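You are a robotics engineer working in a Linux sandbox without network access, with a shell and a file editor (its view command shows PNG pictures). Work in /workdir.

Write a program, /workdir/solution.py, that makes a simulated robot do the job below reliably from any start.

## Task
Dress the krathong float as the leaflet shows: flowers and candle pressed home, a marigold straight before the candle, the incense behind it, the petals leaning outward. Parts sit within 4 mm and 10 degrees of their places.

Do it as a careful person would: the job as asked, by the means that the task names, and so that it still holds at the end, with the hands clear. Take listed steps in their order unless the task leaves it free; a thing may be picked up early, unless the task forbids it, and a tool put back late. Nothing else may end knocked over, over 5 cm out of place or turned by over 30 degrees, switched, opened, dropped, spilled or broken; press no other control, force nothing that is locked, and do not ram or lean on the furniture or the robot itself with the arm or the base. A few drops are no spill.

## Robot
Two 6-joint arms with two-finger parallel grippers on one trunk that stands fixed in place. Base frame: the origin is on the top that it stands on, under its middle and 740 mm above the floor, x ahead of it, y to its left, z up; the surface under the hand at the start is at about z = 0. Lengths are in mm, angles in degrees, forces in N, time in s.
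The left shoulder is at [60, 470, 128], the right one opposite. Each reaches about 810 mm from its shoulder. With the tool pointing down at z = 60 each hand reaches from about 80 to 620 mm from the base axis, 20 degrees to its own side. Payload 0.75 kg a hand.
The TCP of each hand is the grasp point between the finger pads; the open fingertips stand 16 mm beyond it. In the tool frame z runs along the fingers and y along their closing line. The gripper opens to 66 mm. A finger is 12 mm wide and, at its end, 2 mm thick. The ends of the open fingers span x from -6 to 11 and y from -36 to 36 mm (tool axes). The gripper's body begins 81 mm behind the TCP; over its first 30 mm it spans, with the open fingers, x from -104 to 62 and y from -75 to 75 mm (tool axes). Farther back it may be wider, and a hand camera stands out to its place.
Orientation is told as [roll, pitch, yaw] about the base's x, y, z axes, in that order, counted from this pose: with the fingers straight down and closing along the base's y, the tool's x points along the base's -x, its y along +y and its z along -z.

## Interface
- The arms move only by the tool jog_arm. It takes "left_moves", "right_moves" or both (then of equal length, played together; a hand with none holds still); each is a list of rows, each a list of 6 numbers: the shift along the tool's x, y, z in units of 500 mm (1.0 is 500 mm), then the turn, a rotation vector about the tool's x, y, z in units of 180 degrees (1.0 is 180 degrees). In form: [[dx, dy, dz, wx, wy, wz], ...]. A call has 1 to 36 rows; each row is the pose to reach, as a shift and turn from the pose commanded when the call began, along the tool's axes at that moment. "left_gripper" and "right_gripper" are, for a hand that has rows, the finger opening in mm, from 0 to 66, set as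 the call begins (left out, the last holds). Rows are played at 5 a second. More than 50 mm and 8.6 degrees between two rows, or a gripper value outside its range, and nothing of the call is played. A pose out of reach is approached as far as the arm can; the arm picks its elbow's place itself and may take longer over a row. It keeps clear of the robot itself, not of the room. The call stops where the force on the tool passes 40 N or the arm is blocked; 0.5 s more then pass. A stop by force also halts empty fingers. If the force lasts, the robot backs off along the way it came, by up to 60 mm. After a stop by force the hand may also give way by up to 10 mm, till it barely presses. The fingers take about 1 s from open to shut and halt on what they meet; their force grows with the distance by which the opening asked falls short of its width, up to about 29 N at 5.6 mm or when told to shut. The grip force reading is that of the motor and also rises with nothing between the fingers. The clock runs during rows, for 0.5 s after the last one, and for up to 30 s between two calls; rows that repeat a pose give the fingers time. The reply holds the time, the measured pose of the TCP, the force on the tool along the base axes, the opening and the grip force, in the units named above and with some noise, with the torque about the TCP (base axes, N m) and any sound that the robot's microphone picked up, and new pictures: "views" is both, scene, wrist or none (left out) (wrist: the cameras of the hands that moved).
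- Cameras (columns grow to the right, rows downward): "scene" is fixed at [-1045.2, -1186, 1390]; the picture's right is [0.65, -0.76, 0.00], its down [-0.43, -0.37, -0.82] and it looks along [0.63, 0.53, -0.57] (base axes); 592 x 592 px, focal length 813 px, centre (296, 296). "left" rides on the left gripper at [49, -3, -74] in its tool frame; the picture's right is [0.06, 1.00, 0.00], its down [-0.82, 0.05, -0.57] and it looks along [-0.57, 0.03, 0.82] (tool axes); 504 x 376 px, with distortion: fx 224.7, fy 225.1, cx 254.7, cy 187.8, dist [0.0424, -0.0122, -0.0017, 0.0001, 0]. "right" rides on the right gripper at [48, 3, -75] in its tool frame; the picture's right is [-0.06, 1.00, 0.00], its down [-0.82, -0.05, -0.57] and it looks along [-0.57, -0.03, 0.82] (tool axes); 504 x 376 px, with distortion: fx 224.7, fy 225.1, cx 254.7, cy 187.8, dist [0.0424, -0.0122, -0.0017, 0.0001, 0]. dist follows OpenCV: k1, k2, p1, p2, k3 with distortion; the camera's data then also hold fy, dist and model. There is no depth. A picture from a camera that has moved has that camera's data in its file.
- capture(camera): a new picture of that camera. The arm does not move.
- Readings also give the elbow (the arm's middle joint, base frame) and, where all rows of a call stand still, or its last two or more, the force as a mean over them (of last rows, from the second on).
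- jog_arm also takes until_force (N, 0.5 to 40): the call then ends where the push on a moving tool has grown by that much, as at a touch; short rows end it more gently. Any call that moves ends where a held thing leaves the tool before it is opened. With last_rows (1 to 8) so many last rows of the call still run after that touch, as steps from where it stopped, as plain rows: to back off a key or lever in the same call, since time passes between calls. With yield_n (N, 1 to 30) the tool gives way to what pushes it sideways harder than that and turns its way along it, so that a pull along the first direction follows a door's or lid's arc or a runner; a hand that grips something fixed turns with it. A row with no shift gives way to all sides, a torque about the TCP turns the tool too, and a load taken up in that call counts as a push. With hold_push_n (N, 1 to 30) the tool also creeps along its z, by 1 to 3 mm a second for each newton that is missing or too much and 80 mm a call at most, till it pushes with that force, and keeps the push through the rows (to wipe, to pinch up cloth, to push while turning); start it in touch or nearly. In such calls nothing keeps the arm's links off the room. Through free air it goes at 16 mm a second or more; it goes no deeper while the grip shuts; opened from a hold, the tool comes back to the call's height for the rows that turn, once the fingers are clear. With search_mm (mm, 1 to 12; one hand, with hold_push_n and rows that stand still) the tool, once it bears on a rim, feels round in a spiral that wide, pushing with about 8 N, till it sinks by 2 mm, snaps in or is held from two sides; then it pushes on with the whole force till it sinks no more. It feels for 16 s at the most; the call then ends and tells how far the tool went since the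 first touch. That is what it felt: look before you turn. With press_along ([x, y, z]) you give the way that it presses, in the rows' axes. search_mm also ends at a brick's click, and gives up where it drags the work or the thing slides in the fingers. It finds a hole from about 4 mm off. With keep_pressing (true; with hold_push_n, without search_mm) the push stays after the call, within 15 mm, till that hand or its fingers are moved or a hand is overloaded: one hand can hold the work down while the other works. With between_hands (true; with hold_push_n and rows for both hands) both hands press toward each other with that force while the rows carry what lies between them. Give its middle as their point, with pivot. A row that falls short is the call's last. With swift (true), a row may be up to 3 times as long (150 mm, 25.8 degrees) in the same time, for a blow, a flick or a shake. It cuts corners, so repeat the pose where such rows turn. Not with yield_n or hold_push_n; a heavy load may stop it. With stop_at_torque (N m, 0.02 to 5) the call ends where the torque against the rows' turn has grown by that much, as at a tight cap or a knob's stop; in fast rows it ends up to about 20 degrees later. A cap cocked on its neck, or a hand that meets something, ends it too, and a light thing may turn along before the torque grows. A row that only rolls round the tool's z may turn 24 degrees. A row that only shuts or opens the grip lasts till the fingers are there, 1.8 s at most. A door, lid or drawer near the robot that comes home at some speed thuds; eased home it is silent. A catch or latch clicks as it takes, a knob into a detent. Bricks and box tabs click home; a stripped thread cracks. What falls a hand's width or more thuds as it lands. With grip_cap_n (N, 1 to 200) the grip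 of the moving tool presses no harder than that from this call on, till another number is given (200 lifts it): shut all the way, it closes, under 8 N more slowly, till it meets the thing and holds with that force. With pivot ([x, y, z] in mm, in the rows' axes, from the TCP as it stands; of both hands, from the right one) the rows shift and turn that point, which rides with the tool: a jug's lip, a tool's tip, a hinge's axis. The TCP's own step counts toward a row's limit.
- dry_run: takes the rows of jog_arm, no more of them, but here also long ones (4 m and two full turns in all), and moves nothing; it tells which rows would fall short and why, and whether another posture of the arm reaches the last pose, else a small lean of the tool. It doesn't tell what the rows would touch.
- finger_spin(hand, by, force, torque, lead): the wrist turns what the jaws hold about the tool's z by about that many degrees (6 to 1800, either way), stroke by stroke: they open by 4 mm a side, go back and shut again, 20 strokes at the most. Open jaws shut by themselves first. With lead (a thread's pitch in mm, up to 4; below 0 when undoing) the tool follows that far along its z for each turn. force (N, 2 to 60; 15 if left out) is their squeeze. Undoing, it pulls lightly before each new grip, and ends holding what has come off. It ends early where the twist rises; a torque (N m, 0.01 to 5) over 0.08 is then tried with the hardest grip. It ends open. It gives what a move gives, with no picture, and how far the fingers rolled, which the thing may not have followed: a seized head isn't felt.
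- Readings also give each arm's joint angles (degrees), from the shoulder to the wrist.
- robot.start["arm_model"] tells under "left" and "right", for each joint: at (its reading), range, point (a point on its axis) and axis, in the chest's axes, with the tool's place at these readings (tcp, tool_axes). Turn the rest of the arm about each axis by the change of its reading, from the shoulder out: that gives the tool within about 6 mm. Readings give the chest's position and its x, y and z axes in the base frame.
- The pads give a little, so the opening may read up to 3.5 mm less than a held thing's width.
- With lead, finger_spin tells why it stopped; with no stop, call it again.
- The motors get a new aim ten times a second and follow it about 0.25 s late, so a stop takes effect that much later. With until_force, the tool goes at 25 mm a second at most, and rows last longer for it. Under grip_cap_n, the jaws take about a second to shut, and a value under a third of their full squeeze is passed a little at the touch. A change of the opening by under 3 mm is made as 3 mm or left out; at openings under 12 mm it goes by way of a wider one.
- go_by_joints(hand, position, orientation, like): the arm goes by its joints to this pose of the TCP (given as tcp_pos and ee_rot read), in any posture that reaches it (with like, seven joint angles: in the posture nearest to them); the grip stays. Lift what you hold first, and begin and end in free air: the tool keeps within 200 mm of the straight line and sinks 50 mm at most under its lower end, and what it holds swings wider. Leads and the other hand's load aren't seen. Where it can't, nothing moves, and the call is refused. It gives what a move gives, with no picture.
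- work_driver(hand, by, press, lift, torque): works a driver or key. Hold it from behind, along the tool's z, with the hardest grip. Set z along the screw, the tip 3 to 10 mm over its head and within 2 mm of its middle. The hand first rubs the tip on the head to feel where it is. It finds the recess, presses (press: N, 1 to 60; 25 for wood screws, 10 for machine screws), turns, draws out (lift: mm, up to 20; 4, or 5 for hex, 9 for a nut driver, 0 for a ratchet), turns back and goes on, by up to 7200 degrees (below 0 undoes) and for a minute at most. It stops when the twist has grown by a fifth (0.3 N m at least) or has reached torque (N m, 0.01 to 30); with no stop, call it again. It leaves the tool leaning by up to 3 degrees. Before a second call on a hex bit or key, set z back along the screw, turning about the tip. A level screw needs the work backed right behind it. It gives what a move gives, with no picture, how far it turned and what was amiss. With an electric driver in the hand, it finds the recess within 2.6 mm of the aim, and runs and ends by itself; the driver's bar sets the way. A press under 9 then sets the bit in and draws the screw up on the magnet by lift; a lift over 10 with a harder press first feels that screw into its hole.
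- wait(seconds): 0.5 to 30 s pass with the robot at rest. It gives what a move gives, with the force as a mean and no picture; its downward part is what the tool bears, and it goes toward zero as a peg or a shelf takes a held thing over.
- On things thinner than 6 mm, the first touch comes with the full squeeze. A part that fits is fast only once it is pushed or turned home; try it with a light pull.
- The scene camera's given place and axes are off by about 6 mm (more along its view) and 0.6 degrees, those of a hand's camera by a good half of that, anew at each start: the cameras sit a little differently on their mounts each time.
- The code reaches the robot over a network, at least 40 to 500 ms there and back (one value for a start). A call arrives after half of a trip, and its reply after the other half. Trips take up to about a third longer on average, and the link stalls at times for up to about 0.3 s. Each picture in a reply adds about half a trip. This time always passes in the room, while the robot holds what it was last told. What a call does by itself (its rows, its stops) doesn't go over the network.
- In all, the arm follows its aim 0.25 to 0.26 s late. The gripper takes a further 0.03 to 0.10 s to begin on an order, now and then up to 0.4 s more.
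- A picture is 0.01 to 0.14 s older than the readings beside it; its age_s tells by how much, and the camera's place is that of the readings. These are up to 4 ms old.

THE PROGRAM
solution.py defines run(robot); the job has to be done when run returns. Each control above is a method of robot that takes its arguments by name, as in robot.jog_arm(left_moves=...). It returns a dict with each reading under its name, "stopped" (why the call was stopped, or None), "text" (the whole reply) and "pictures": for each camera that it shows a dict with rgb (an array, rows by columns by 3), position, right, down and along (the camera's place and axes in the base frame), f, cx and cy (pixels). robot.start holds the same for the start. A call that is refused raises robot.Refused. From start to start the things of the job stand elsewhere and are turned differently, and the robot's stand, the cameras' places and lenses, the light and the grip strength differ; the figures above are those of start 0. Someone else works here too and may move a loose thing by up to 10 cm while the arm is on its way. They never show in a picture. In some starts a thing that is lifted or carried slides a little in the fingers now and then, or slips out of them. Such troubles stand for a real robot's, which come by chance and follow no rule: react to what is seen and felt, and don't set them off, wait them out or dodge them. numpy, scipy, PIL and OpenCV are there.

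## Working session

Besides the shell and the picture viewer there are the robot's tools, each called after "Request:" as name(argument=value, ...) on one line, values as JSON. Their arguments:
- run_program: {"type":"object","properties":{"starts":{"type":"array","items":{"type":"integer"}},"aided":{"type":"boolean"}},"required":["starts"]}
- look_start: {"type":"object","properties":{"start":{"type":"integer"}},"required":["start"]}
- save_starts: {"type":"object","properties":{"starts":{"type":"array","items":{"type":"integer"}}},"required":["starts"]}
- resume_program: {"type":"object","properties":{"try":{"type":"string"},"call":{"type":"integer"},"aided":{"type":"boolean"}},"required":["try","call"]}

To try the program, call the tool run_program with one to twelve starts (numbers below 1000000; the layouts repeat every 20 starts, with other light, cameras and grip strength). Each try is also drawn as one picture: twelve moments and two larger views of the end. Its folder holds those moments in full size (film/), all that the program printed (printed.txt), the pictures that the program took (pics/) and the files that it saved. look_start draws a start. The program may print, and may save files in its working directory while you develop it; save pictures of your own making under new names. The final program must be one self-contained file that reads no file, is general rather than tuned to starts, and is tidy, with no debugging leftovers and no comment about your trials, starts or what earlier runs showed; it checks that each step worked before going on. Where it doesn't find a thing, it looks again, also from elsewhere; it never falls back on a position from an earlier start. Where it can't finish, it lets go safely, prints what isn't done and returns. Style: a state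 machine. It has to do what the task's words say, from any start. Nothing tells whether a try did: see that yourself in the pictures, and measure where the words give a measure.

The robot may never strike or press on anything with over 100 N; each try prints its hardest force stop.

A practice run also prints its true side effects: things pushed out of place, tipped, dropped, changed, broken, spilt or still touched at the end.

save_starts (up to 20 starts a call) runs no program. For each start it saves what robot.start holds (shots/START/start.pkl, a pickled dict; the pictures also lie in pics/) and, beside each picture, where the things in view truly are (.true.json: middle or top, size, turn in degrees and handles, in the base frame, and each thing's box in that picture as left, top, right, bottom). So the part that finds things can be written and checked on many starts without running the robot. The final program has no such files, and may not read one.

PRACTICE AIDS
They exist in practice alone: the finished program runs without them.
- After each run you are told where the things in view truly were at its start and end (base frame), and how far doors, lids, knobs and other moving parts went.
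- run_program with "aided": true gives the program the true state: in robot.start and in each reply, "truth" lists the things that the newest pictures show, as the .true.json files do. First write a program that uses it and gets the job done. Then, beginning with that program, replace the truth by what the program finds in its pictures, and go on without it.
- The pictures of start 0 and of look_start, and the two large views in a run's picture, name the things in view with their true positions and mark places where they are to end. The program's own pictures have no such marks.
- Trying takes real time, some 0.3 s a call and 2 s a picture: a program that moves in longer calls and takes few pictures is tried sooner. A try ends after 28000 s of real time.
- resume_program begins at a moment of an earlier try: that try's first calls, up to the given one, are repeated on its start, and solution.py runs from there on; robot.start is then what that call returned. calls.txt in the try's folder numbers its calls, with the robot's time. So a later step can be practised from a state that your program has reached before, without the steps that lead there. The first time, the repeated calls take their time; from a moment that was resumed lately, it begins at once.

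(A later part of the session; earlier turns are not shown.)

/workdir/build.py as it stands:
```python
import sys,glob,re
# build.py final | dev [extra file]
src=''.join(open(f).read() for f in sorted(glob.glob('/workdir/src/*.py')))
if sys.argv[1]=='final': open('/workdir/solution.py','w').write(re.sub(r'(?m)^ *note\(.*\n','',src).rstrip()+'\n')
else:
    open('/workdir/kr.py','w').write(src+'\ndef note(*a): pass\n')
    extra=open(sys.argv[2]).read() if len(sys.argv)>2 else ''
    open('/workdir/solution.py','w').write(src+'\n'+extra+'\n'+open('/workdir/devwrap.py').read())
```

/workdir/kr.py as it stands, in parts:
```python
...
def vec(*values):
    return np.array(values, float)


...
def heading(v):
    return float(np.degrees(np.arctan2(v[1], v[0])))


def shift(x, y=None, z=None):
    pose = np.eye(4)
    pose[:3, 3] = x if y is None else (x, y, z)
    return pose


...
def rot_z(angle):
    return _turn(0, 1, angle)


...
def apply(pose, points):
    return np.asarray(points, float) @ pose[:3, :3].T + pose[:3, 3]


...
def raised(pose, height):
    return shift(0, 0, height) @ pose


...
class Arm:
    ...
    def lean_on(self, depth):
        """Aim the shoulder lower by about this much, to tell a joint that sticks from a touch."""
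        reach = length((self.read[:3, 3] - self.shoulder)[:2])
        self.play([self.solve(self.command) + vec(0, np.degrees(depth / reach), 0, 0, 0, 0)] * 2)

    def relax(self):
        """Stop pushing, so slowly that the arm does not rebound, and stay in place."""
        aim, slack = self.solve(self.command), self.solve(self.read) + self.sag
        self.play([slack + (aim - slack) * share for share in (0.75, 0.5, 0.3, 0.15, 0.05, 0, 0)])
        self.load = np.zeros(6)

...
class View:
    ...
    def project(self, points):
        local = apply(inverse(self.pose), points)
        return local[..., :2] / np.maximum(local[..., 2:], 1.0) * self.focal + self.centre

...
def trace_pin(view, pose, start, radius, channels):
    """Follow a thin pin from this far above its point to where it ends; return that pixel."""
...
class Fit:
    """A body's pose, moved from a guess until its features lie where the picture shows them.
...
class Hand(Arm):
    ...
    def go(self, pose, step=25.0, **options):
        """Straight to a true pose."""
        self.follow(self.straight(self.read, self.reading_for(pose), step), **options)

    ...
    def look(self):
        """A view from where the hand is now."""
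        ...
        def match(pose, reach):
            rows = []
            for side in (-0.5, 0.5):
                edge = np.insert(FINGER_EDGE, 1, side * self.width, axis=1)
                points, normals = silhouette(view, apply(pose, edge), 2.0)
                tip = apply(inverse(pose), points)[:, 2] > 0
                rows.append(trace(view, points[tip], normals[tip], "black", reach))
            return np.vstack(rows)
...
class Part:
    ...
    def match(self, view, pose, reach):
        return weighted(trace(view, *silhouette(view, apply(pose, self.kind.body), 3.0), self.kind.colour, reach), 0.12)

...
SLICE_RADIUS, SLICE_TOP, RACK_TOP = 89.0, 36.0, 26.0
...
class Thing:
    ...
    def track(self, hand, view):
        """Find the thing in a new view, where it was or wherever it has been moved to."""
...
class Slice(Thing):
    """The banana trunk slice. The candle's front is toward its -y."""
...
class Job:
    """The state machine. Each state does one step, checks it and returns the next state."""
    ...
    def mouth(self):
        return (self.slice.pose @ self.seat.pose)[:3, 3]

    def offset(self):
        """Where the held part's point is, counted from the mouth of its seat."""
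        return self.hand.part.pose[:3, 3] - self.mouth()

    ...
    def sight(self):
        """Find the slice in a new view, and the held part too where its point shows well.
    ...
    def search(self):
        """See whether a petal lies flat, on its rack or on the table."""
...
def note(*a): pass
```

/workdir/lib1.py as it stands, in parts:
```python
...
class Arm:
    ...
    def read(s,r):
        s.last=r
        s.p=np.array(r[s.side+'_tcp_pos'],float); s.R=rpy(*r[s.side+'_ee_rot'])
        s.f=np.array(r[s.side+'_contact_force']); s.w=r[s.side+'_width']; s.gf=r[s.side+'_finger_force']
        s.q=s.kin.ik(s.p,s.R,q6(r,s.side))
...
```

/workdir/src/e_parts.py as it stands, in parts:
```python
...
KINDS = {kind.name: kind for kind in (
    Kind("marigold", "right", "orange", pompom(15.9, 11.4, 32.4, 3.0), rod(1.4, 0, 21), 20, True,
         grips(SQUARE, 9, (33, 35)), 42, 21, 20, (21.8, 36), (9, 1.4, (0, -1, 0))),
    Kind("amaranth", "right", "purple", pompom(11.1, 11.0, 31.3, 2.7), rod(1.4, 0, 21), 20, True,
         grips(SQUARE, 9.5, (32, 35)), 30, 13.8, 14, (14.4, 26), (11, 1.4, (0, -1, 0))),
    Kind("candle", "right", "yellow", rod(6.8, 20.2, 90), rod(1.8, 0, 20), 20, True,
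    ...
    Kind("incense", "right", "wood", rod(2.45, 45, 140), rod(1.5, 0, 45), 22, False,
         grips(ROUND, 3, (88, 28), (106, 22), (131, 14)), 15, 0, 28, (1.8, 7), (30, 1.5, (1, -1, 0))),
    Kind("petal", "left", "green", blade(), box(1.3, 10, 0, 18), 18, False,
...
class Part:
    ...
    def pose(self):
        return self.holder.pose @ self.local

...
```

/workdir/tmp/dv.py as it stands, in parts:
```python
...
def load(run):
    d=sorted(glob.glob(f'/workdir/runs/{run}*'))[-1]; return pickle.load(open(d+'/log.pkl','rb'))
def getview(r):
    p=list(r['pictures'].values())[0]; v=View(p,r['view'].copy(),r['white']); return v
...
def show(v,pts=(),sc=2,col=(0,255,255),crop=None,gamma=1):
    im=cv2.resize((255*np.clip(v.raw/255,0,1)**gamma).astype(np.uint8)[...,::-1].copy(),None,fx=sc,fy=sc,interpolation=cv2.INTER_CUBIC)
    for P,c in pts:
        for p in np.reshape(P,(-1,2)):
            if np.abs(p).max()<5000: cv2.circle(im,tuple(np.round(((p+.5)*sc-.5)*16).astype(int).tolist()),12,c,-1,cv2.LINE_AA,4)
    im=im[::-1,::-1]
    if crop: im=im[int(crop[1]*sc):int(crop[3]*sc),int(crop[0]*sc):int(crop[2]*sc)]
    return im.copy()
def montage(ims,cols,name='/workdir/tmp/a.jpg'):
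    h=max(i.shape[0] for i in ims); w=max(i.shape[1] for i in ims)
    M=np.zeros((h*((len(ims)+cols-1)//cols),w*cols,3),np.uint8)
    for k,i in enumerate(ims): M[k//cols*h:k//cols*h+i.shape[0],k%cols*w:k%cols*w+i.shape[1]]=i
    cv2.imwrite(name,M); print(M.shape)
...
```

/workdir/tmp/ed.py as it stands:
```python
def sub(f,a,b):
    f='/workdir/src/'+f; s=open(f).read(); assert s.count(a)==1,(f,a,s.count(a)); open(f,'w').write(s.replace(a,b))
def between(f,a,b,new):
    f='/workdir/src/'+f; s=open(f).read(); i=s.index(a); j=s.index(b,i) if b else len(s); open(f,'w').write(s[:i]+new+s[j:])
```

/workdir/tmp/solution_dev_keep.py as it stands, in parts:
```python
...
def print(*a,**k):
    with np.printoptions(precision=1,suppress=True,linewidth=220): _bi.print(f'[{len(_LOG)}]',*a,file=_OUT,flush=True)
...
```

```bash
cd /workdir && python - <<'EOF'
import sys; sys.path.insert(0,'tmp')
from ed import sub
sub('src/e_parts.py','15, 0, 28, (1.8, 7), (30, 1.5','15, 0, 28, (0.9, 7), (30, 1.5')
EOF
cat > tmp/x_entry.py <<'EOF'
# incense only; many entries per stick with a picture at contact
PATIENCE=400
_k=KINDS.pop('incense'); _rest=dict(KINDS); KINDS.clear(); KINDS['incense']=_k; KINDS.update(_rest)
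_oldchoose=Job.choose
def choose(self):
    if sum(bool(s.part) for s in self.slice.seats if s.kind=='incense')>=2: return None
    return _oldchoose(self)
Job.choose=choose
_oldenter=Job.enter
def _contact(self,tag):
    hand=self.hand; v=hand.look(); self.slice.track(hand,v)
    tip=trace_pin(v,hand.part.pose,*self.kind.pin); yaw=heading(-hand.pose[:,0]); on=None
    if tip is not None:
        ray=v.pose[:3,:3]@np.r_[(tip-v.centre)/v.focal,1]; eye=v.pose[:3,3]
        on=apply(rot_z(-yaw),eye+ray*(SLICE_TOP-eye[2])/ray[2]-self.mouth())
    note(tag,'est',apply(rot_z(-yaw),self.offset()),'on',on,'F',hand.force,'rel',round(float((yaw-hand.joints[0]+180)%360-180)))
def enter(self):
    hand=self.hand; part=hand.part; part.count=getattr(part,'count',0)+1
    self.misses=0
    nxt=_oldenter(self)
    if part.count>10: return nxt
    if nxt==self.back_off:
        _contact(self,'CONTACT')
        h=self.offset()[2]
        for k in range(3):
            hand.lean_on(2.5); note('MORE',self.offset(),hand.force)
            if self.offset()[2]<h-2.5: break
        _contact(self,'AFTER')
    else: _contact(self,'INSIDE')
    hand.relax(); hand.go(raised(hand.pose,26-self.offset()[2]),6,touching=True)
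    part.missed+= [self.home]*3
    if part.count%2==0: return self.carry
    self.sight()
    return self.align
Job.enter=enter
EOF
python build.py dev tmp/x_entry.py
```

```text
Traceback (most recent call last):
  File "<stdin>", line 3, in <module>
  File "/workdir/tmp/ed.py", line 2, in sub
    f='/workdir/src/'+f; s=open(f).read(); assert s.count(a)==1,(f,a,s.count(a)); open(f,'w').write(s.replace(a,b))
                           ~~~~^^^
FileNotFoundError: [Errno 2] No such file or directory: '/workdir/src/src/e_parts.py'
```

Request:
run_program(starts=[164,123,180,163,128,151], aided=true)

```text
start 164: the program ran to its end; ended at 545 s after 443 calls; force stops 0; side effects: none; picture: runs/073_start164/film.png
truly, at the start (base frame, mm): banana trunk slice middle [357.0, 110.0, 18.0], turned -7.0 degrees; folded leaf petal middle [154.0, 364.0, 50.0], turned -73.0 degrees; folded leaf petal middle [180.0, 277.0, 50.0], turned -73.0 degrees; folded leaf petal middle [210.0, 380.0, 50.0], turned -73.0 degrees; folded leaf petal middle [236.0, 294.0, 50.0], turned -73.0 degrees; folded leaf petal middle [266.0, 397.0, 50.0], turned -73.0 degrees; folded leaf petal middle [291.0, 310.0, 50.0], turned -73.0 degrees; folded leaf petal middle [321.0, 413.0, 50.0], turned -73.0 degrees; folded leaf petal middle [347.0, 327.0, 50.0], turned -73.0 degrees; incense stick middle [262.0, -271.0, 74.0], turned -100.0 degrees; incense stick middle [312.0, -279.0, 74.0], turned -100.0 degrees; incense stick middle [361.0, -288.0, 74.0], turned -100.0 degrees; marigold flower middle [248.0, -35.0, 28.0], turned -113.0 degrees; globe amaranth flower middle [226.0, -86.0, 27.0], turned -113.0 degrees; marigold flower middle [298.0, -56.0, 28.0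], turned -113.0 degrees; globe amaranth flower middle [277.0, -107.0, 27.0], turned -113.0 degrees
truly, at the end (base frame, mm): banana trunk slice middle [262.0, 78.0, 18.0], turned -24.0 degrees; folded leaf petal middle [154.0, 364.0, 50.0], turned -73.0 degrees; folded leaf petal middle [180.0, 277.0, 50.0], turned -73.0 degrees; folded leaf petal middle [210.0, 380.0, 50.0], turned -73.0 degrees; folded leaf petal middle [236.0, 294.0, 50.0], turned -73.0 degrees; folded leaf petal middle [266.0, 397.0, 50.0], turned -73.0 degrees; folded leaf petal middle [291.0, 310.0, 50.0], turned -73.0 degrees; folded leaf petal middle [321.0, 413.0, 50.0], turned -73.0 degrees; folded leaf petal middle [347.0, 327.0, 50.0], turned -73.0 degrees; incense stick middle [286.0, 83.0, 84.0], turned 162.0 degrees; incense stick middle [270.0, 99.0, 84.0], turned -154.0 degrees; marigold flower middle [247.0, -35.0, 28.0], turned -113.0 degrees; globe amaranth flower middle [226.0, -86.0, 27.0], turned -113.0 degrees; marigold flower middle [298.0, -57.0, 28.0], turned -113.0 degrees; globe amaranth flower middle [277.0, -107.0, 27.0], turned -113.0 degrees; globe amaranth flower middle [328.0, -129.0, 27.0], turned -113.0 degrees
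[443] Not done: 1 x candle not set in the slice.
[443] Not done: 8 x petal not set in the slice.

start 123: the program ran to its end; ended at 539 s after 410 calls; force stops 0; side effects: none; picture: runs/073_start123/film.png
truly, at the start (base frame, mm): banana trunk slice middle [201.0, 23.0, 18.0], turned 131.0 degrees; folded leaf petal middle [147.0, 294.0, 50.0], turned -73.0 degrees; folded leaf petal middle [173.0, 208.0, 50.0], turned -73.0 degrees; folded leaf petal middle [203.0, 311.0, 50.0], turned -73.0 degrees; folded leaf petal middle [229.0, 225.0, 50.0], turned -73.0 degrees; folded leaf petal middle [258.0, 328.0, 50.0], turned -73.0 degrees; folded leaf petal middle [284.0, 241.0, 50.0], turned -73.0 degrees; folded leaf petal middle [314.0, 344.0, 50.0], turned -73.0 degrees; folded leaf petal middle [340.0, 258.0, 50.0], turned -73.0 degrees; incense stick middle [269.0, -354.0, 74.0], turned -91.0 degrees; incense stick middle [319.0, -355.0, 74.0], turned -91.0 degrees; incense stick middle [369.0, -356.0, 74.0], turned -91.0 degrees; marigold flower middle [141.0, -176.0, 28.0], turned -89.0 degrees; globe amaranth flower middle [141.0, -231.0, 27.0], turned -89.0 degrees; marigold flower middle [196.0, -175.0, 28.0], turned -89.0 degrees; globe amaranth flower middle [196.0, -230.0, 27.0], turned -89.0 degrees
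truly, at the end (base frame, mm): banana trunk slice middle [201.0, 23.0, 18.0], turned 131.0 degrees; folded leaf petal middle [147.0, 294.0, 50.0], turned -73.0 degrees; folded leaf petal middle [173.0, 208.0, 50.0], turned -73.0 degrees; folded leaf petal middle [203.0, 311.0, 50.0], turned -73.0 degrees; folded leaf petal middle [229.0, 225.0, 50.0], turned -73.0 degrees; folded leaf petal middle [258.0, 328.0, 50.0], turned -73.0 degrees; folded leaf petal middle [284.0, 241.0, 50.0], turned -73.0 degrees; folded leaf petal middle [314.0, 344.0, 50.0], turned -73.0 degrees; folded leaf petal middle [340.0, 258.0, 50.0], turned -73.0 degrees; incense stick middle [272.0, -355.0, 74.0], turned -91.0 degrees; incense stick middle [190.0, 12.0, 84.0], turned -60.0 degrees; incense stick middle [178.0, 30.0, 84.0], turned 104.0 degrees; marigold flower middle [141.0, -176.0, 28.0], turned -89.0 degrees; globe amaranth flower middle [141.0, -231.0, 27.0], turned -89.0 degrees; marigold flower middle [196.0, -175.0, 28.0], turned -89.0 degrees; globe amaranth flower middle [196.0, -230.0, 27.0], turned -89.0 degrees
[410] Not done: 1 x candle not set in the slice.
[410] Not done: 8 x petal not set in the slice.

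start 180: the program ran to its end; ended at 1043 s after 885 calls; force stops 0; side effects: none; picture: runs/073_start180/film.png
truly, at the start (base frame, mm): banana trunk slice middle [354.0, 21.0, 18.0], turned -28.0 degrees; folded leaf petal middle [256.0, 346.0, 28.0], turned 93.0 degrees; folded leaf petal middle [244.0, 240.0, 50.0], turned -90.0 degrees; folded leaf petal middle [302.0, 330.0, 50.0], turned -90.0 degrees; folded leaf petal middle [302.0, 240.0, 50.0], turned -90.0 degrees; folded leaf petal middle [360.0, 330.0, 50.0], turned -90.0 degrees; folded leaf petal middle [360.0, 240.0, 50.0], turned -90.0 degrees; folded leaf petal middle [418.0, 330.0, 50.0], turned -90.0 degrees; folded leaf petal middle [418.0, 240.0, 50.0], turned -90.0 degrees; incense stick middle [360.0, -359.0, 74.0], turned -61.0 degrees; incense stick middle [403.0, -335.0, 74.0], turned -61.0 degrees; marigold flower middle [241.0, -152.0, 28.0], turned -98.0 degrees; globe amaranth flower middle [233.0, -207.0, 27.0], turned -98.0 degrees; marigold flower middle [296.0, -161.0, 28.0], turned -98.0 degrees; globe amaranth flower middle [288.0, -215.0, 27.0], turned -98.0 degrees; marigold flower middle [350.0, -169.0, 28.0], turned -98.0 degrees
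truly, at the end (base frame, mm): banana trunk slice middle [269.0, -11.0, 18.0], turned -33.0 degrees; folded leaf petal middle [256.0, 346.0, 28.0], turned 93.0 degrees; folded leaf petal middle [244.0, 240.0, 50.0], turned -90.0 degrees; folded leaf petal middle [302.0, 330.0, 50.0], turned -90.0 degrees; folded leaf petal middle [302.0, 240.0, 50.0], turned -90.0 degrees; folded leaf petal middle [360.0, 330.0, 50.0], turned -90.0 degrees; folded leaf petal middle [360.0, 240.0, 50.0], turned -90.0 degrees; folded leaf petal middle [418.0, 330.0, 50.0], turned -90.0 degrees; folded leaf petal middle [418.0, 240.0, 50.0], turned -90.0 degrees; incense stick middle [259.0, 12.0, 84.0], turned 159.0 degrees; incense stick middle [270.0, 18.0, 39.0], turned 40.0 degrees; incense stick middle [449.0, -310.0, 74.0], turned -61.0 degrees; marigold flower middle [241.0, -152.0, 28.0], turned -98.0 degrees; globe amaranth flower middle [233.0, -207.0, 27.0], turned -98.0 degrees; marigold flower middle [296.0, -161.0, 28.0], turned -98.0 degrees; globe amaranth flower middle [288.0, -215.0, 27.0], turned -98.0 degrees
[885] Not done: 1 x candle not set in the slice.
[885] Not done: 8 x petal not set in the slice.

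start 163: the program ran to its end; ended at 613 s after 402 calls; force stops 0; side effects: none; picture: runs/073_start163/film.png
truly, at the start (base frame, mm): banana trunk slice middle [201.0, 23.0, 18.0], turned 131.0 degrees; folded leaf petal middle [147.0, 294.0, 50.0], turned -73.0 degrees; folded leaf petal middle [173.0, 208.0, 50.0], turned -73.0 degrees; folded leaf petal middle [203.0, 311.0, 50.0], turned -73.0 degrees; folded leaf petal middle [229.0, 225.0, 50.0], turned -73.0 degrees; folded leaf petal middle [258.0, 328.0, 50.0], turned -73.0 degrees; folded leaf petal middle [284.0, 241.0, 50.0], turned -73.0 degrees; folded leaf petal middle [314.0, 344.0, 50.0], turned -73.0 degrees; folded leaf petal middle [340.0, 258.0, 50.0], turned -73.0 degrees; incense stick middle [269.0, -354.0, 74.0], turned -91.0 degrees; incense stick middle [319.0, -355.0, 74.0], turned -91.0 degrees; incense stick middle [369.0, -356.0, 74.0], turned -91.0 degrees; marigold flower middle [141.0, -176.0, 28.0], turned -89.0 degrees; globe amaranth flower middle [141.0, -231.0, 27.0], turned -89.0 degrees; marigold flower middle [196.0, -175.0, 28.0], turned -89.0 degrees; globe amaranth flower middle [196.0, -230.0, 27.0], turned -89.0 degrees
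truly, at the end (base frame, mm): banana trunk slice middle [199.0, 11.0, 18.0], turned 133.0 degrees; folded leaf petal middle [147.0, 294.0, 50.0], turned -73.0 degrees; folded leaf petal middle [173.0, 208.0, 50.0], turned -73.0 degrees; folded leaf petal middle [203.0, 311.0, 50.0], turned -73.0 degrees; folded leaf petal middle [229.0, 225.0, 50.0], turned -73.0 degrees; folded leaf petal middle [258.0, 328.0, 50.0], turned -73.0 degrees; folded leaf petal middle [284.0, 241.0, 50.0], turned -73.0 degrees; folded leaf petal middle [314.0, 344.0, 50.0], turned -73.0 degrees; folded leaf petal middle [340.0, 258.0, 50.0], turned -73.0 degrees; incense stick middle [272.0, -356.0, 74.0], turned -92.0 degrees; incense stick middle [188.0, 0.0, 84.0], turned -53.0 degrees; incense stick middle [174.0, 17.0, 84.0], turned 80.0 degrees; marigold flower middle [141.0, -176.0, 28.0], turned -89.0 degrees; globe amaranth flower middle [141.0, -231.0, 27.0], turned -89.0 degrees; marigold flower middle [196.0, -175.0, 28.0], turned -89.0 degrees; globe amaranth flower middle [196.0, -230.0, 27.0], turned -89.0 degrees
[402] Not done: 1 x candle not set in the slice.
[402] Not done: 8 x petal not set in the slice.

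start 128: the program ran to its end; ended at 465 s after 355 calls; force stops 0; side effects: none; picture: runs/073_start128/film.png
truly, at the start (base frame, mm): banana trunk slice middle [422.0, 144.0, 18.0], turned -174.0 degrees; folded leaf petal middle [300.0, 496.0, 50.0], turned -126.0 degrees; folded leaf petal middle [246.0, 423.0, 50.0], turned -126.0 degrees; folded leaf petal middle [346.0, 461.0, 50.0], turned -126.0 degrees; folded leaf petal middle [293.0, 389.0, 50.0], turned -126.0 degrees; folded leaf petal middle [393.0, 427.0, 50.0], turned -126.0 degrees; folded leaf petal middle [340.0, 354.0, 50.0], turned -126.0 degrees; folded leaf petal middle [440.0, 393.0, 50.0], turned -126.0 degrees; folded leaf petal middle [386.0, 320.0, 50.0], turned -126.0 degrees; incense stick middle [319.0, -236.0, 74.0], turned -89.0 degrees; incense stick middle [369.0, -236.0, 74.0], turned -89.0 degrees; incense stick middle [419.0, -235.0, 74.0], turned -89.0 degrees; marigold flower middle [179.0, -83.0, 28.0], turned -70.0 degrees; globe amaranth flower middle [197.0, -135.0, 27.0], turned -70.0 degrees; marigold flower middle [230.0, -65.0, 28.0], turned -70.0 degrees; globe amaranth flower middle [249.0, -117.0, 27.0], turned -70.0 degrees
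truly, at the end (base frame, mm): banana trunk slice middle [252.0, 61.0, 18.0], turned 167.0 degrees; folded leaf petal middle [300.0, 496.0, 50.0], turned -126.0 degrees; folded leaf petal middle [246.0, 423.0, 50.0], turned -126.0 degrees; folded leaf petal middle [346.0, 461.0, 50.0], turned -126.0 degrees; folded leaf petal middle [293.0, 389.0, 50.0], turned -126.0 degrees; folded leaf petal middle [393.0, 427.0, 50.0], turned -126.0 degrees; folded leaf petal middle [340.0, 354.0, 50.0], turned -126.0 degrees; folded leaf petal middle [440.0, 393.0, 50.0], turned -126.0 degrees; folded leaf petal middle [386.0, 320.0, 50.0], turned -126.0 degrees; incense stick middle [266.0, 48.0, 84.0], turned -14.0 degrees; incense stick middle [232.0, 57.0, 84.0], turned 33.0 degrees; marigold flower middle [179.0, -84.0, 28.0], turned -71.0 degrees; globe amaranth flower middle [197.0, -136.0, 27.0], turned -71.0 degrees; marigold flower middle [230.0, -65.0, 28.0], turned -71.0 degrees; globe amaranth flower middle [249.0, -117.0, 27.0], turned -71.0 degrees; marigold flower middle [282.0, -47.0, 28.0], turned -71.0 degrees
[355] Not done: 1 x candle not set in the slice.
[355] Not done: 8 x petal not set in the slice.

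start 151: the program ran to its end; ended at 554 s after 350 calls; force stops 0; side effects: none; picture: runs/073_start151/film.png
truly, at the start (base frame, mm): banana trunk slice middle [365.0, 4.0, 18.0], turned -77.0 degrees; folded leaf petal middle [261.0, 366.0, 50.0], turned -109.0 degrees; folded leaf petal middle [231.0, 281.0, 50.0], turned -109.0 degrees; folded leaf petal middle [315.0, 347.0, 50.0], turned -109.0 degrees; folded leaf petal middle [285.0, 262.0, 50.0], turned -109.0 degrees; folded leaf petal middle [370.0, 327.0, 50.0], turned -109.0 degrees; folded leaf petal middle [340.0, 242.0, 50.0], turned -109.0 degrees; folded leaf petal middle [425.0, 308.0, 50.0], turned -109.0 degrees; folded leaf petal middle [395.0, 223.0, 50.0], turned -109.0 degrees; incense stick middle [323.0, -354.0, 74.0], turned -96.0 degrees; incense stick middle [373.0, -359.0, 74.0], turned -96.0 degrees; marigold flower middle [167.0, -167.0, 28.0], turned -92.0 degrees; globe amaranth flower middle [165.0, -222.0, 27.0], turned -92.0 degrees; marigold flower middle [222.0, -170.0, 28.0], turned -92.0 degrees; globe amaranth flower middle [220.0, -225.0, 27.0], turned -92.0 degrees; marigold flower middle [277.0, -172.0, 28.0], turned -92.0 degrees
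truly, at the end (base frame, mm): banana trunk slice middle [302.0, -15.0, 18.0], turned -77.0 degrees; folded leaf petal middle [261.0, 366.0, 50.0], turned -109.0 degrees; folded leaf petal middle [231.0, 281.0, 50.0], turned -109.0 degrees; folded leaf petal middle [315.0, 347.0, 50.0], turned -109.0 degrees; folded leaf petal middle [285.0, 262.0, 50.0], turned -109.0 degrees; folded leaf petal middle [370.0, 327.0, 50.0], turned -109.0 degrees; folded leaf petal middle [340.0, 242.0, 50.0], turned -109.0 degrees; folded leaf petal middle [425.0, 308.0, 50.0], turned -109.0 degrees; folded leaf petal middle [395.0, 223.0, 50.0], turned -109.0 degrees; incense stick middle [312.0, 7.0, 84.0], turned 133.0 degrees; incense stick middle [319.0, -27.0, 84.0], turned 35.0 degrees; incense stick middle [428.0, -366.0, 74.0], turned -96.0 degrees; marigold flower middle [167.0, -167.0, 28.0], turned -92.0 degrees; globe amaranth flower middle [165.0, -222.0, 27.0], turned -92.0 degrees; marigold flower middle [222.0, -170.0, 28.0], turned -92.0 degrees; globe amaranth flower middle [220.0, -225.0, 27.0], turned -92.0 degrees
[350] Not done: 1 x candle not set in the slice.
[350] Not done: 8 x petal not set in the slice.
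```

```bash
cd /workdir/tmp && python - <<'EOF'
from ed import sub
sub('e_parts.py','15, 0, 28, (1.8, 7), (30, 1.5','15, 0, 28, (0.9, 7), (30, 1.5')
EOF
grep -n '0.9, 7' ../src/e_parts.py; for s in 164 123 163; do echo == $s; grep -E 'CONTACT|AFTER|INSIDE|TROUBLE|LOST' ../runs/073_start$s/notes.txt | cut -c1-110 | head -34; done
```

```text
75:         grips(ROUND, 3, (88, 28), (106, 22), (131, 14)), 15, 0, 28, (0.9, 7), (30, 1.5, (1, -1, 0))),
== 164
[71] CONTACT est [ 1.1 -0.2 -2.2] on [-1.5 -0.2  0. ] F [-2.9 -3.4  5.6] rel 0
[75] AFTER est [ 4.7 -0.2 -2.4] on [-1.6 -0.1  0. ] F [-1.9 -7.8  7.5] rel 0
[88] CONTACT est [ 0.8 -0.4 -2.4] on [-1.1 -0.4  0. ] F [-1.5 -3.   5.3] rel 0
[92] AFTER est [ 4.1  0.1 -2.6] on [-1.1 -0.5  0. ] F [-1.6 -6.4  7.5] rel 0
[107] INSIDE est [ 2.2 -1.2 -2.6] on [-1.7 -0.2 -0. ] F [-0.5 -2.1  6.2] rel 28
[118] CONTACT est [-0.   0.1 -2.7] on [-1.9  0.1  0. ] F [-1.6 -3.6  4.3] rel 28
[122] AFTER est [ 2.7 -0.2 -2.9] on [-1.8  0.   0. ] F [-2.  -4.2  6.3] rel 28
[135] CONTACT est [ 1.4 -1.1 -2.8] on [-2.1 -0.4  0. ] F [-0.8 -2.7  4.6] rel -29
[139] AFTER est [ 3.  -0.  -3.1] on [-2.3 -0.1  0. ] F [-2.6 -7.2  7.5] rel -28
[153] INSIDE est [ 3.2  0.2 -3.2] on [-1.5 -0.5  0. ] F [ 0.6 -1.7  5.6] rel -30
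[167] INSIDE est [ 0.8 -2.1 -3.2] on [-1.6 -1.9  0. ] F [ 0.  -1.   5.4] rel 56
[181] INSIDE est [ 2.5 -0.6 -3.4] on [-1.4 -0.5  0. ] F [-3.6 -7.7  4.5] rel 56
[195] INSIDE est [ 0.7  0.  -3.3] on [-1.9  0.4  0. ] F [-0.3 -5.7  4.2] rel -57
[207] INSIDE est [ 1.6 -0.4 -3.4] on [-1.4 -0.5  0. ] F [-1.2 -8.9  4.1] rel -58
[287] CONTACT est [ 0.7  1.2 -2.3] on [-1.6 -0.   0. ] F [-1.3 -3.7  4.1] rel -51
[291] AFTER est [ 3.4  3.2 -2.4] on [-1.6  0.3  0. ] F [-0.3  0.   8.6] rel -51
[304] CONTACT est [ 1.7  0.9 -2.3] on [-1.1  1.2  0. ] F [-0.6 -3.2  6. ] rel -52
[308] AFTER est [ 4.1  1.6 -2.4] on [-1.   1.3  0. ] F [-0.5 -7.7  8.2] rel -52
[323] INSIDE est [  0.8   0.2 -10.5] on [-1.   0.2  0. ] F [-0.8 -3.6  1.1] rel -24
[335] CONTACT est [ 1.4  0.2 -2.6] on [-1.8 -0.7  0. ] F [-1.8 -7.8  4.8] rel -25
[339] AFTER est [ 4.4  0.9 -2.7] on [-1.5 -0.7  0. ] F [-1.8 -6.6  8. ] rel -25
[352] CONTACT est [ 0.1 -0.9 -2.6] on [-2.  -0.9  0. ] F [-1.3 -6.8  4.6] rel -79
[356] AFTER est [ 2.5  1.2 -2.7] on [-2.  -0.4  0. ] F [ -1.8 -10.2   6.5] rel -79
[368] INSIDE est [ 1.2  0.7 -2.9] on [-1.3 -0.1  0. ] F [0.1 3.1 4.5] rel -79
[381] INSIDE est [-0.2  0.5 -7.9] on [-1.2 -0.   0. ] F [-5.8 -8.8 -1.6] rel 63
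[395] CONTACT est [ 2.2 -0.9 -2.7] on [-1.9 -0.6  0. ] F [-1.5 -2.9  6.4] rel 64
[399] AFTER est [ 4.3 -2.8 -2.9] on [-1.8 -0.6  0. ] F [-0.2 -1.   9.4] rel 64
[412] INSIDE est [ 0.5 -1.1 -3. ] on [-1.5 -1.3  0. ] F [-2.4 -4.7  4.1] rel 28
[425] INSIDE est [ 1.2 -0.4 -3.2] on [-3.   0.1  0. ] F [ 0.  -0.7  5.9] rel 28
== 123
[61] INSIDE est [-1.7 -0.3 -7.2] on [-1.   0.2  0. ] F [-1.8 -4.5  1. ] rel 32
[72] CONTACT est [ 0.5 -1.  -1.3] on [-0.7 -1.   0. ] F [-0.1 -4.3  4.4] rel 31
[76] AFTER est [ 3.7 -1.9 -1.5] on [-0.3 -1.1  0. ] F [-2.5 -6.2  9.7] rel 31
[88] CONTACT est [ 0.6  0.4 -1.3] on [-1.1  0.2  0. ] F [-0.9 -4.7  6.1] rel -16
[92] AFTER est [ 4.3  0.2 -1.7] on [-1.   0.3  0. ] F [-0.2 -5.3  9.4] rel -16
[103] CONTACT est [-0.4 -0.9 -1.6] on [-1.9 -1.1  0. ] F [-1.1 -6.9  4.1] rel -15
[107] AFTER est [ 3.7 -0.9 -2. ] on [-1.5 -1.2  0. ] F [-0.9 -5.   8.2] rel -15
[119] INSIDE est [-0.1 -0.3 -4.5] on [-1.2  0.2  0. ] F [ 0.2 -3.4  1. ] rel -44
[130] INSIDE est [-0.1 -1.3 -5.3] on [-1.  -0.4  0. ] F [-0.1 -5.4 -0.4] rel -43
[141] INSIDE est [ 0.8  0.  -3.2] on [-1. -0.  0.] F [-1.2 -2.6  1.5] rel 100
[153] CONTACT est [ 0.5 -2.8 -1.9] on [-0.4 -2.2  0. ] F [ 1.4 -0.1  4.7] rel 100
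[157] AFTER est [ 1.1 -3.5 -2. ] on [-0.1 -2.2  0. ] F [ 0.9  0.2 11.6] rel 101
[169] CONTACT est [-0.  -1.7 -2. ] on [-1.3 -1.9  0. ] F [-1.6 -3.8  4.3] rel 59
[173] AFTER est [ 2.4 -2.  -2.2] on [-1.  -1.8  0. ] F [-2.2 -4.6  8.6] rel 59
[183] INSIDE est [ 0.5 -0.2 -3.2] on [-1.  -0.2  0. ] F [-1.6 -2.3  1.1] rel 59
[244] CONTACT est [ 1.6 -0.6 -2.1] on [-1.2  0.9  0. ] F [-1.6 -4.6  5.7] rel 42
[248] AFTER est [ 4.3 -1.8 -2.3] on [-0.8  0.2  0. ] F [-1.  -4.7  9.2] rel 42
[259] CONTACT est [ 1.5 -0.6 -2.2] on [-0.8 -0.8  0. ] F [-1.4 -1.9  4.9] rel 42
[263] AFTER est [ 3.2 -2.  -2.5] on [-0.2 -1.4  0. ] F [-1.6 -4.2  9.5] rel 42
[274] INSIDE est [-0.5  1.4 -4.7] on [-1.   0.4 -0. ] F [-2.7 -5.9 -1.5] rel 69
[285] INSIDE est [ 0.5  0.5 -5.2] on [-1.1  0.3  0. ] F [-1.7 -2.2  0.7] rel 70
[297] CONTACT est [ 0.8 -0.6 -1.2] on [-0.7 -0.8  0. ] F [-2.2 -5.2  4.6] rel 14
[301] AFTER est [ 4.6 -2.2 -1.5] on [-0.3 -0.7  0. ] F [-0.4 -4.1  8.1] rel 14
[311] INSIDE est [-1.   0.6 -4.2] on [-1.  -0.1  0. ] F [-3.1 -5.4  0.5] rel 14
[323] INSIDE est [ 1.   0.9 -7.1] on [-0.8  0.3  0. ] F [-2.7 -6.4 -1.4] rel 94
[334] INSIDE est [ 0.9  0.6 -5.9] on [-1.   0.5  0. ] F [-2.2 -6.  -1.1] rel 94
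[346] INSIDE est [-0.8 -0.4 -5.7] on [-1.   0.3  0. ] F [-0.2 -3.4  1.3] rel -14
[357] CONTACT est [ 1.  -1.5 -1.6] on [-1.8 -1.9  0. ] F [-1.5 -6.2  5. ] rel -14
[361] AFTER est [ 4.7 -1.  -1.8] on [-1.3 -1.7  0. ] F [ 0.  -1.5  9.6] rel -14
== 163
[61] CONTACT est [-0.2  1.1 -1.7] on [-1.   1.4  0. ] F [-2.  -7.   4.8] rel 30
[65] AFTER est [ 3.8  0.2 -2.1] on [-0.6  1.   0. ] F [-2.  -5.9  8.2] rel 30
[77] INSIDE est [ 1.   1.  -4.8] on [-0.8  0.9  0. ] F [-1.8 -2.8  1.5] rel 31
[89] INSIDE est [ 1.1 -0.4 -5.2] on [-1.1 -0.2 -0. ] F [-0.8 -3.1  0. ] rel -35
[100] INSIDE est [ 0.4  0.2 -4.5] on [-1.3  0.3  0. ] F [ 0.2 -2.7  1.7] rel -36
[112] INSIDE est [ 1.1  1.3 -4.6] on [-0.6  0.8 -0. ] F [-2.4 -4.9  1.3] rel 100
[124] CONTACT est [ 0.6  1.1 -1.9] on [-0.6  1.3  0. ] F [-3.  -8.5  5.5] rel 100
[128] AFTER est [  0.7   1.1 -12.7] on [-1.1  0.2  0. ] F [1.1 2.3 2.5] rel 99
[141] CONTACT est [ 0.1 -0.1 -2.2] on [-1.4  0.1  0. ] F [-1.9 -3.3  5.3] rel 58
[145] AFTER est [ 3.4 -0.7 -2.5] on [-1.1 -0.2  0. ] F [-2.  -5.5  9.8] rel 58
[156] INSIDE est [ 0.5  0.7 -4.3] on [-1.4  0.6  0. ] F [-1.1 -1.9  3. ] rel 59
[168] CONTACT est [-0.5  0.4 -2.3] on [-1.6  0.7  0. ] F [-0.7 -6.3  4.3] rel -7
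[172] AFTER est [ 3.8  0.9 -2.7] on [-1.3  0.9  0. ] F [-1.9 -4.5  9.2] rel -7
[183] INSIDE est [ 0.1 -0.3 -4.2] on [-1.4 -0.3 -0. ] F [ 0.5 -2.2  1.7] rel -7
[222] CONTACT est [ 0.2 -1.3 -2. ] on [-0.8 -1.3  0. ] F [-2.4 -6.2  5.1] rel 45
[226] AFTER est [ 3.5 -2.7 -2.1] on [-0.8 -1.5  0. ] F [-1.7 -4.2  9.6] rel 45
[237] INSIDE est [-0.7  0.8 -4.5] on [-1.4  0.4  0. ] F [-1.1 -4.9 -0.4] rel 43
[249] CONTACT est [-0.5 -0.3 -1.7] on [-2.5  0.5  0. ] F [-1.7 -3.7  4.3] rel 71
[253] AFTER est [ 2.1 -2.  -1.8] on [-2.2  0.5  0. ] F [-1.3 -4.4 11.1] rel 71
[263] INSIDE est [ 0.5  1.9 -4.4] on [-1.3  0.7  0. ] F [-1.5 -2.6  0.9] rel 72
[275] CONTACT est [ 0.3 -1.2 -1.3] on [-1.7 -1.   0. ] F [ 0.1 -1.2  4.8] rel 16
[279] AFTER est [ 2.8 -1.  -1.5] on [-1.6 -1.   0. ] F [-1.5 -1.9 10.1] rel 16
[290] CONTACT est [ 0.9  0.6 -1.8] on [-1.8  0.3  0. ] F [-1.1 -5.   5.5] rel 16
[294] AFTER est [ 5.3 -1.3 -2.2] on None F [-0.2 -1.6  9.2] rel 16
[306] CONTACT est [ 2.1  1.  -1.2] on None F [-1.9 -3.2  6.6] rel 97
[310] AFTER est [ 2.5 -0.9 -1.3] on None F [-0.9 -2.8 10.4] rel 97
[321] CONTACT est [ 1.  -0.5 -0.7] on None F [-2.6 -5.2  4.6] rel 99
[325] AFTER est [ 4.1 -1.6 -1. ] on None F [-2.3 -5.2  8.7] rel 99
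[337] CONTACT est [ 0.9  0.2 -1.4] on None F [-0.7 -0.9  4.3] rel -23
[341] AFTER est [ 4.4  0.6 -1.7] on None F [-0.6 -3.5  8.8] rel -23
[354] CONTACT est [ 1.4 -0.9 -2.3] on None F [-0.3 -3.   5.9] rel -23
[358] AFTER est [ 5.9  0.5 -3.1] on None F [ 0.  -1.6  8.9] rel -22
```

```bash
cd /workdir/tmp && cat > cz.py <<'EOF'
# cz.py RUN cols R idx... : zoom on the seat's mouth, with the mouth's ring
from dv import *
L=load(sys.argv[1]); ims=[]; R=int(sys.argv[3]) ; sc=int(200/R/2)
for a in sys.argv[4:]:
    n=max(k+1 for k in range(int(a)) if 'view' in L[k]); r=L[n-1]; v=getview(r)
    S=r['things'][0]; seat=Slice().seats[r['seat']]; c=v.project((S@seat.pose)[:3,3]); 
    class H:  # refit
        pass
    sl=Slice(); sl.pose=S
    fit=Fit(v,S,lambda p,k: sl.match(v,p,k),vec(3,3,1,.5,.5,1.5),(6,3,2),shift(S[:3,3])); S=fit.pose; c=v.project((S@seat.pose)[:3,3])
    x,y=(v.size-1-c).astype(int)
    im=show(v,[(v.project(apply(S,seat.mouth)),(255,255,0))],sc,crop=(x-R,y-R,x+R,y+R),gamma=0.6); cv2.putText(im,f"{n}",(4,14),0,.45,(0,0,255),1); ims.append(im)
montage(ims,int(sys.argv[2]))
EOF
python cz.py 073_start164 7 10 71 75 88 92 107 118 122 287 291 304 323 335 381 395 && cp a.jpg b.jpg && python cz.py 073_start123 7 10 61 72 76 88 92 119 130 141 153 183 244 259 297 301 && python -c "
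import cv2,numpy as np; cv2.imwrite('a.jpg',np.vstack([cv2.imread('b.jpg'),cv2.imread('a.jpg')]))"
```

```text
(400, 1400, 3)
(400, 1400, 3)
```

View /workdir/tmp/a.jpg

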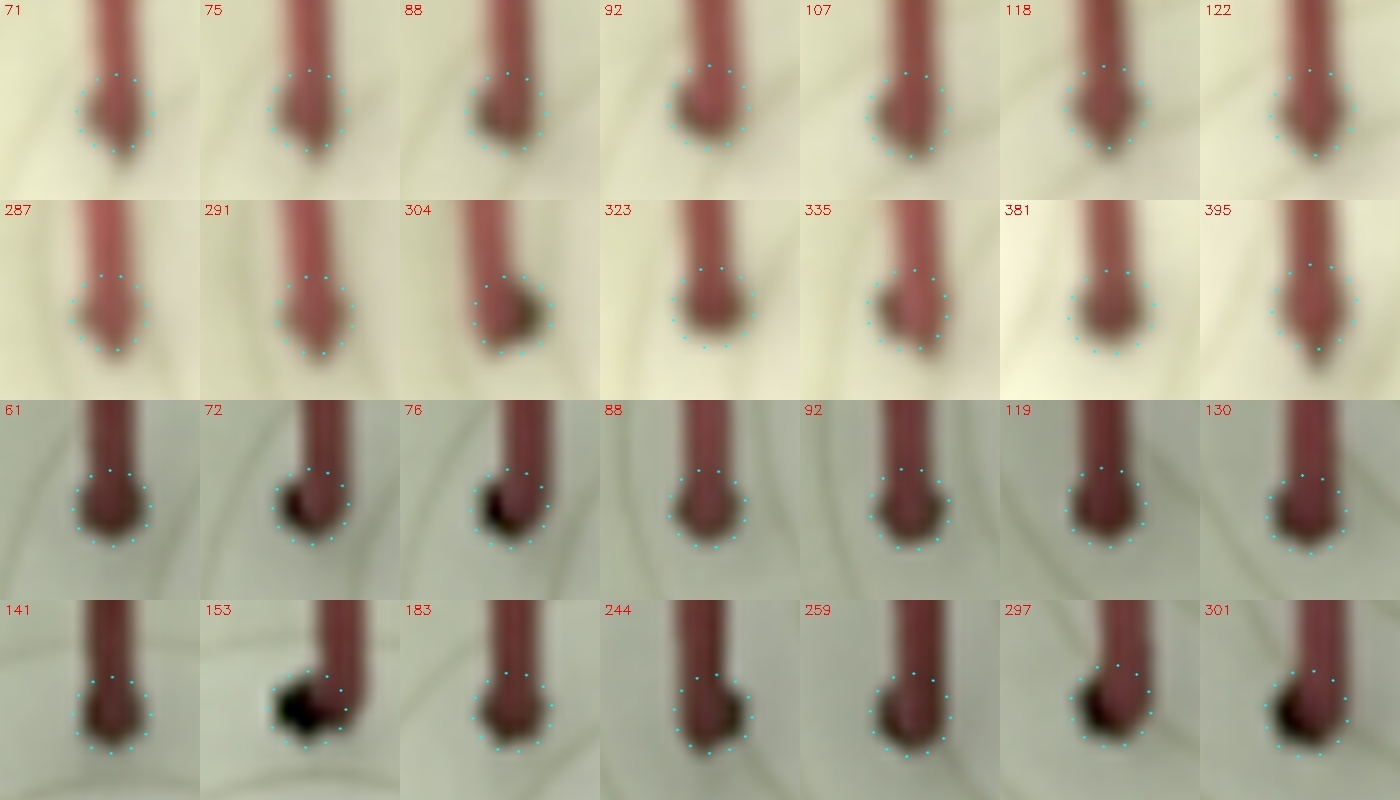

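```bash
cd /workdir/tmp && cat > hb.py <<'EOF'
from dv import *
import glob,collections,sys
want=sys.argv[1]
def arr(s): return np.array(s.split(),float)
rows=[]
for d in sorted(glob.glob('/workdir/runs/0[5-9]*')):
    name=d.split('/')[-1]
    if name[:3] in ('067','068','069','070','071'): continue
    kind=None; hs=[]; trim=None; ent=None
    try: lines=open(d+'/notes.txt').read().splitlines()
    except: continue
    for l in lines:
        m=re.match(r'\[(\d+)\] (.*)',l)
        if not m: continue
        n,t=int(m[1]),m[2]
        if 'pick cost' in t: kind=t.split()[0]; hs=[]; seat=None
        if kind!=want: continue
        if ' rack [' in t and 'trim' in t: trim=arr(re.search(r'trim \[(.*?)\]',t)[1]); dbt=eval(t.split('doubt')[1])
        if t.startswith('width'): rt=trim; dz=arr(re.search(r'\[(.*?)\]',t)[1])[2]; rn=n
        if t.startswith('slice [') : st=arr(re.search(r'trim \[(.*?)\]',t)[1])
        if t.startswith('entered'): ent=arr(re.search(r'\[(.*?)\]',t)[1]); F=arr(re.findall(r'\[(.*?)\]',t)[1])
        if t.startswith('entered') and F[2]>4 and ent[2]>-4: hs.append(ent[2])
        if t.startswith('press'): seat=float(t.split()[-1]); sf=t.split()[1]
        if t=='== release': rows.append((name,rn,rt[0],st[0],dz,hs[0] if hs else np.nan,seat if seat else np.nan,len(hs)))
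R=np.array([r[2:] for r in rows]); m=~np.isnan(R[:,3])
print(len(R),m.sum()); print('rack trim',R[:,0].mean(),R[:,0].std(),'slice trim',R[:,1].mean(),R[:,1].std(),'contact',R[m,3].mean(),R[m,3].std(),'seat',np.nanmean(R[:,4]),np.nanstd(R[:,4]))
np.set_printoptions(precision=2)
print(np.corrcoef(R[m][:,[0,1,2,3,4]].T)[3]); k=~np.isnan(R[:,4]); print(np.corrcoef(R[k][:,[0,1,2,4]].T)[3])
A=np.c_[R[m][:,:3],np.ones(m.sum())]; c=np.linalg.lstsq(A,R[m,3],rcond=None)[0]; print(c,(A@c-R[m,3]).std())
A=np.c_[R[k][:,:3],np.ones(k.sum())]; c=np.linalg.lstsq(A,R[k,4],rcond=None)[0]; print(c,(A@c-R[k,4]).std())
for lo,hi in ((-9,-1),(-1,-.3),(-.3,.3),(.3,1),(1,1.5),(1.5,9)):
    q=(R[:,0]-R[:,1]>=lo)&(R[:,0]-R[:,1]<hi); print(lo,hi,q.sum(),'first miss',(R[q,5]>0).mean().round(2),'misses',R[q,5].mean().round(2),'seat',np.nanmean(R[q,4]).round(2))
EOF
python hb.py incense; python hb.py candle; sed -n 225,305p ../src/f_things.py
```

```text
202 68
rack trim 0.37623762376237624 1.0444713964443417 slice trim -0.13366336633663367 0.7054634355903957 contact -0.8191176470588237 1.1582513890675101 seat -22.647692307692306 0.9154372964802022
[-0.29 -0.21 -0.1   1.     nan]
[-0.24 -0.14  0.1   1.  ]
[-0.29 -0.18 -0.1  -0.87] 1.0903119262618257
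[ -0.19  -0.16   0.12 -22.48] 0.8776161512242363
-9 -1 21 first miss 0.29 misses 0.48 seat -22.65
-1 -0.3 33 first miss 0.39 misses 0.94 seat -22.44
-0.3 0.3 31 first miss 0.19 misses 0.61 seat -22.43
0.3 1 42 first miss 0.29 misses 1.43 seat -22.48
1 1.5 28 first miss 0.43 misses 0.93 seat -22.83
1.5 9 47 first miss 0.4 misses 1.64 seat -23.02
61 15
rack trim -0.7409836065573772 0.8566762016569349 slice trim -0.20491803278688525 0.6058258770318218 contact 0.8 0.9556847457887634 seat -19.655409836065573 0.9266165737009837
[-0.    0.26 -0.21  1.    0.08]
[-0.08  0.18  0.08  1.  ]
[-0.16  0.44 -0.45  0.47] 0.8861647219132553
[ -0.07   0.3    0.14 -19.52] 0.9039199203844789
-9 -1 22 first miss 0.32 misses 0.59 seat -19.26
-1 -0.3 15 first miss 0.2 misses 0.27 seat -19.66
-0.3 0.3 11 first miss 0.09 misses 0.09 seat -20.39
0.3 1 8 first miss 0.38 misses 0.38 seat -20.12
1 1.5 1 first miss 0.0 misses 0.0 seat -18.14
1.5 9 4 first miss 0.25 misses 0.25 seat -19.22
    def __init__(self, name, half, places):
        self.name, self.half = name, vec(*half)
        self.surface = np.array([[x, y, RACK_TOP] for x in np.linspace(-half[0], half[0], half[0] // 5 + 1)
                                 for y in np.linspace(-half[1], half[1], half[1] // 5 + 1)])
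        self.parts = [{"petal": Petal, "incense": Stick}.get(kind, Part)(
            kind, self, raised(place, RACK_TOP - KINDS[kind].depth)) for kind, place in places]

    def distance(self, points):
        return (np.abs(points[..., :2]) - self.half).max(axis=-1)

    def score(self, view):
        own = {part.kind.colour for part in self.parts}
        return view.mask("wood") - view.mask("cloth") + sum(view.mask(colour) * (1 if colour in own else -2)
                                                            for colour in ("orange", "purple", "green"))

    def outline(self, view, pose):
        points, normals = silhouette(view, apply(pose, box(*self.half, 0, RACK_TOP)))
        straight = (np.abs(apply(inverse(pose), points)[:, :2]) - self.half).min(axis=1) < -6
        return points[straight], normals[straight]

    def match(self, view, pose, reach):
        edges = weighted(trace(view, *self.outline(view, pose), "wood", reach, "cloth"), 0.5)
        return np.vstack([edges] + [part.match(view, pose @ part.local, reach) for part in self.parts
                                    if part.holder is self and self.pose is not None and reach < 25])

    def refine(self, hand, view, guess):
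        """Fit a rough pose by the edges and take the way round in which the parts show best."""
        guess = self.fit(hand, view, guess, 15.0, (25, 12, 6, 3)).pose
        return max((guess, guess @ rot_z(180)), key=lambda pose: self.parts_shown(view, pose))

    def parts_shown(self, view, pose):
        return sum(view.share(part.kind.colour, apply(pose @ part.local, part.kind.body)).mean()
                   for part in self.parts if part.holder is self and part.kind.name != "incense")

    def rise(self, view, point):
        """How far this point of the rack is surely off the table."""
        fit = Fit(view, self.pose, lambda pose, reach: self.match(view, pose, reach), vec(3, 3, 10, 4, 4, 2),
                  (20, 10, 4, 2), shift(point))
        note('rise', fit.change, fit.doubt, fit.count)
        return fit.change[2] - 2 * fit.doubt[2]

    def agrees(self, view, fit):
        """The edges fit, and no bare table shows inside them. A small piece of a rack can only bear out its place."""
        points, normals = self.outline(view, fit.pose)
        bare = (sample(view.mask("cloth"), view.project(points) - 4 * normals) > 0.5).sum()
        misses = np.abs(fit.misses[fit.rows[:, 7] == 0.5])
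        count = (misses < 1.5).sum()
        corners = view.shows(view.project(apply(fit.pose, box(*self.half, RACK_TOP, RACK_TOP)[::2]))).sum()
        note('agree', count, len(misses), bare, fit.count, len(fit.misses), corners)
        return ((count >= 8 if self.stayed(fit) else count >= 15 and corners >= 2)
                and bare <= 0.1 * count and count > 0.7 * len(misses))


class Level(Thing):
    """A height at which a petal may lie flat. It also holds loose parts, in the base frame."""

    pose, yaws, margins, least = np.eye(4), np.arange(0.0, 360.0, 10.0), (3, 8), 0.8

    def __init__(self, height):
        self.top = height + 2.6

    def distance(self, points):
        half = np.interp(points[..., 0] + 25, *np.transpose(((-18, 10), (-0.1, 10)) + BLADE_OUTLINE))
        return np.maximum(np.abs(points[..., 1]) - half, np.abs(points[..., 0]) - 42.5)

    def score(self, view):
        return view.mask("green")

    def petal_at(self, place):
        return raised(place, self.top) @ shift(-25, 0, 0) @ rot_y(90) @ inverse(BLADE)


def make_racks():
    flowers = [(kind, shift(x, y, 0)) for kind, y in (("marigold", 27.5), ("amaranth", -27.5))
               for x in (-82.5, -27.5, 27.5, 82.5)]
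    sticks = [("incense" if x > -75 else "candle", shift(x, 0, 0)) for x in (-75, -25, 25, 75)]
    petals = [("petal", flat(x + 1, y, 180) @ rot_y(3)) for x in (-87, -29, 29, 87) for y in (-45, 45)]
    return (Rack("flower rack", (105, 50), flowers), Rack("stick rack", (100, 30), sticks),
            Rack("petal rack", (105, 75), petals))
```

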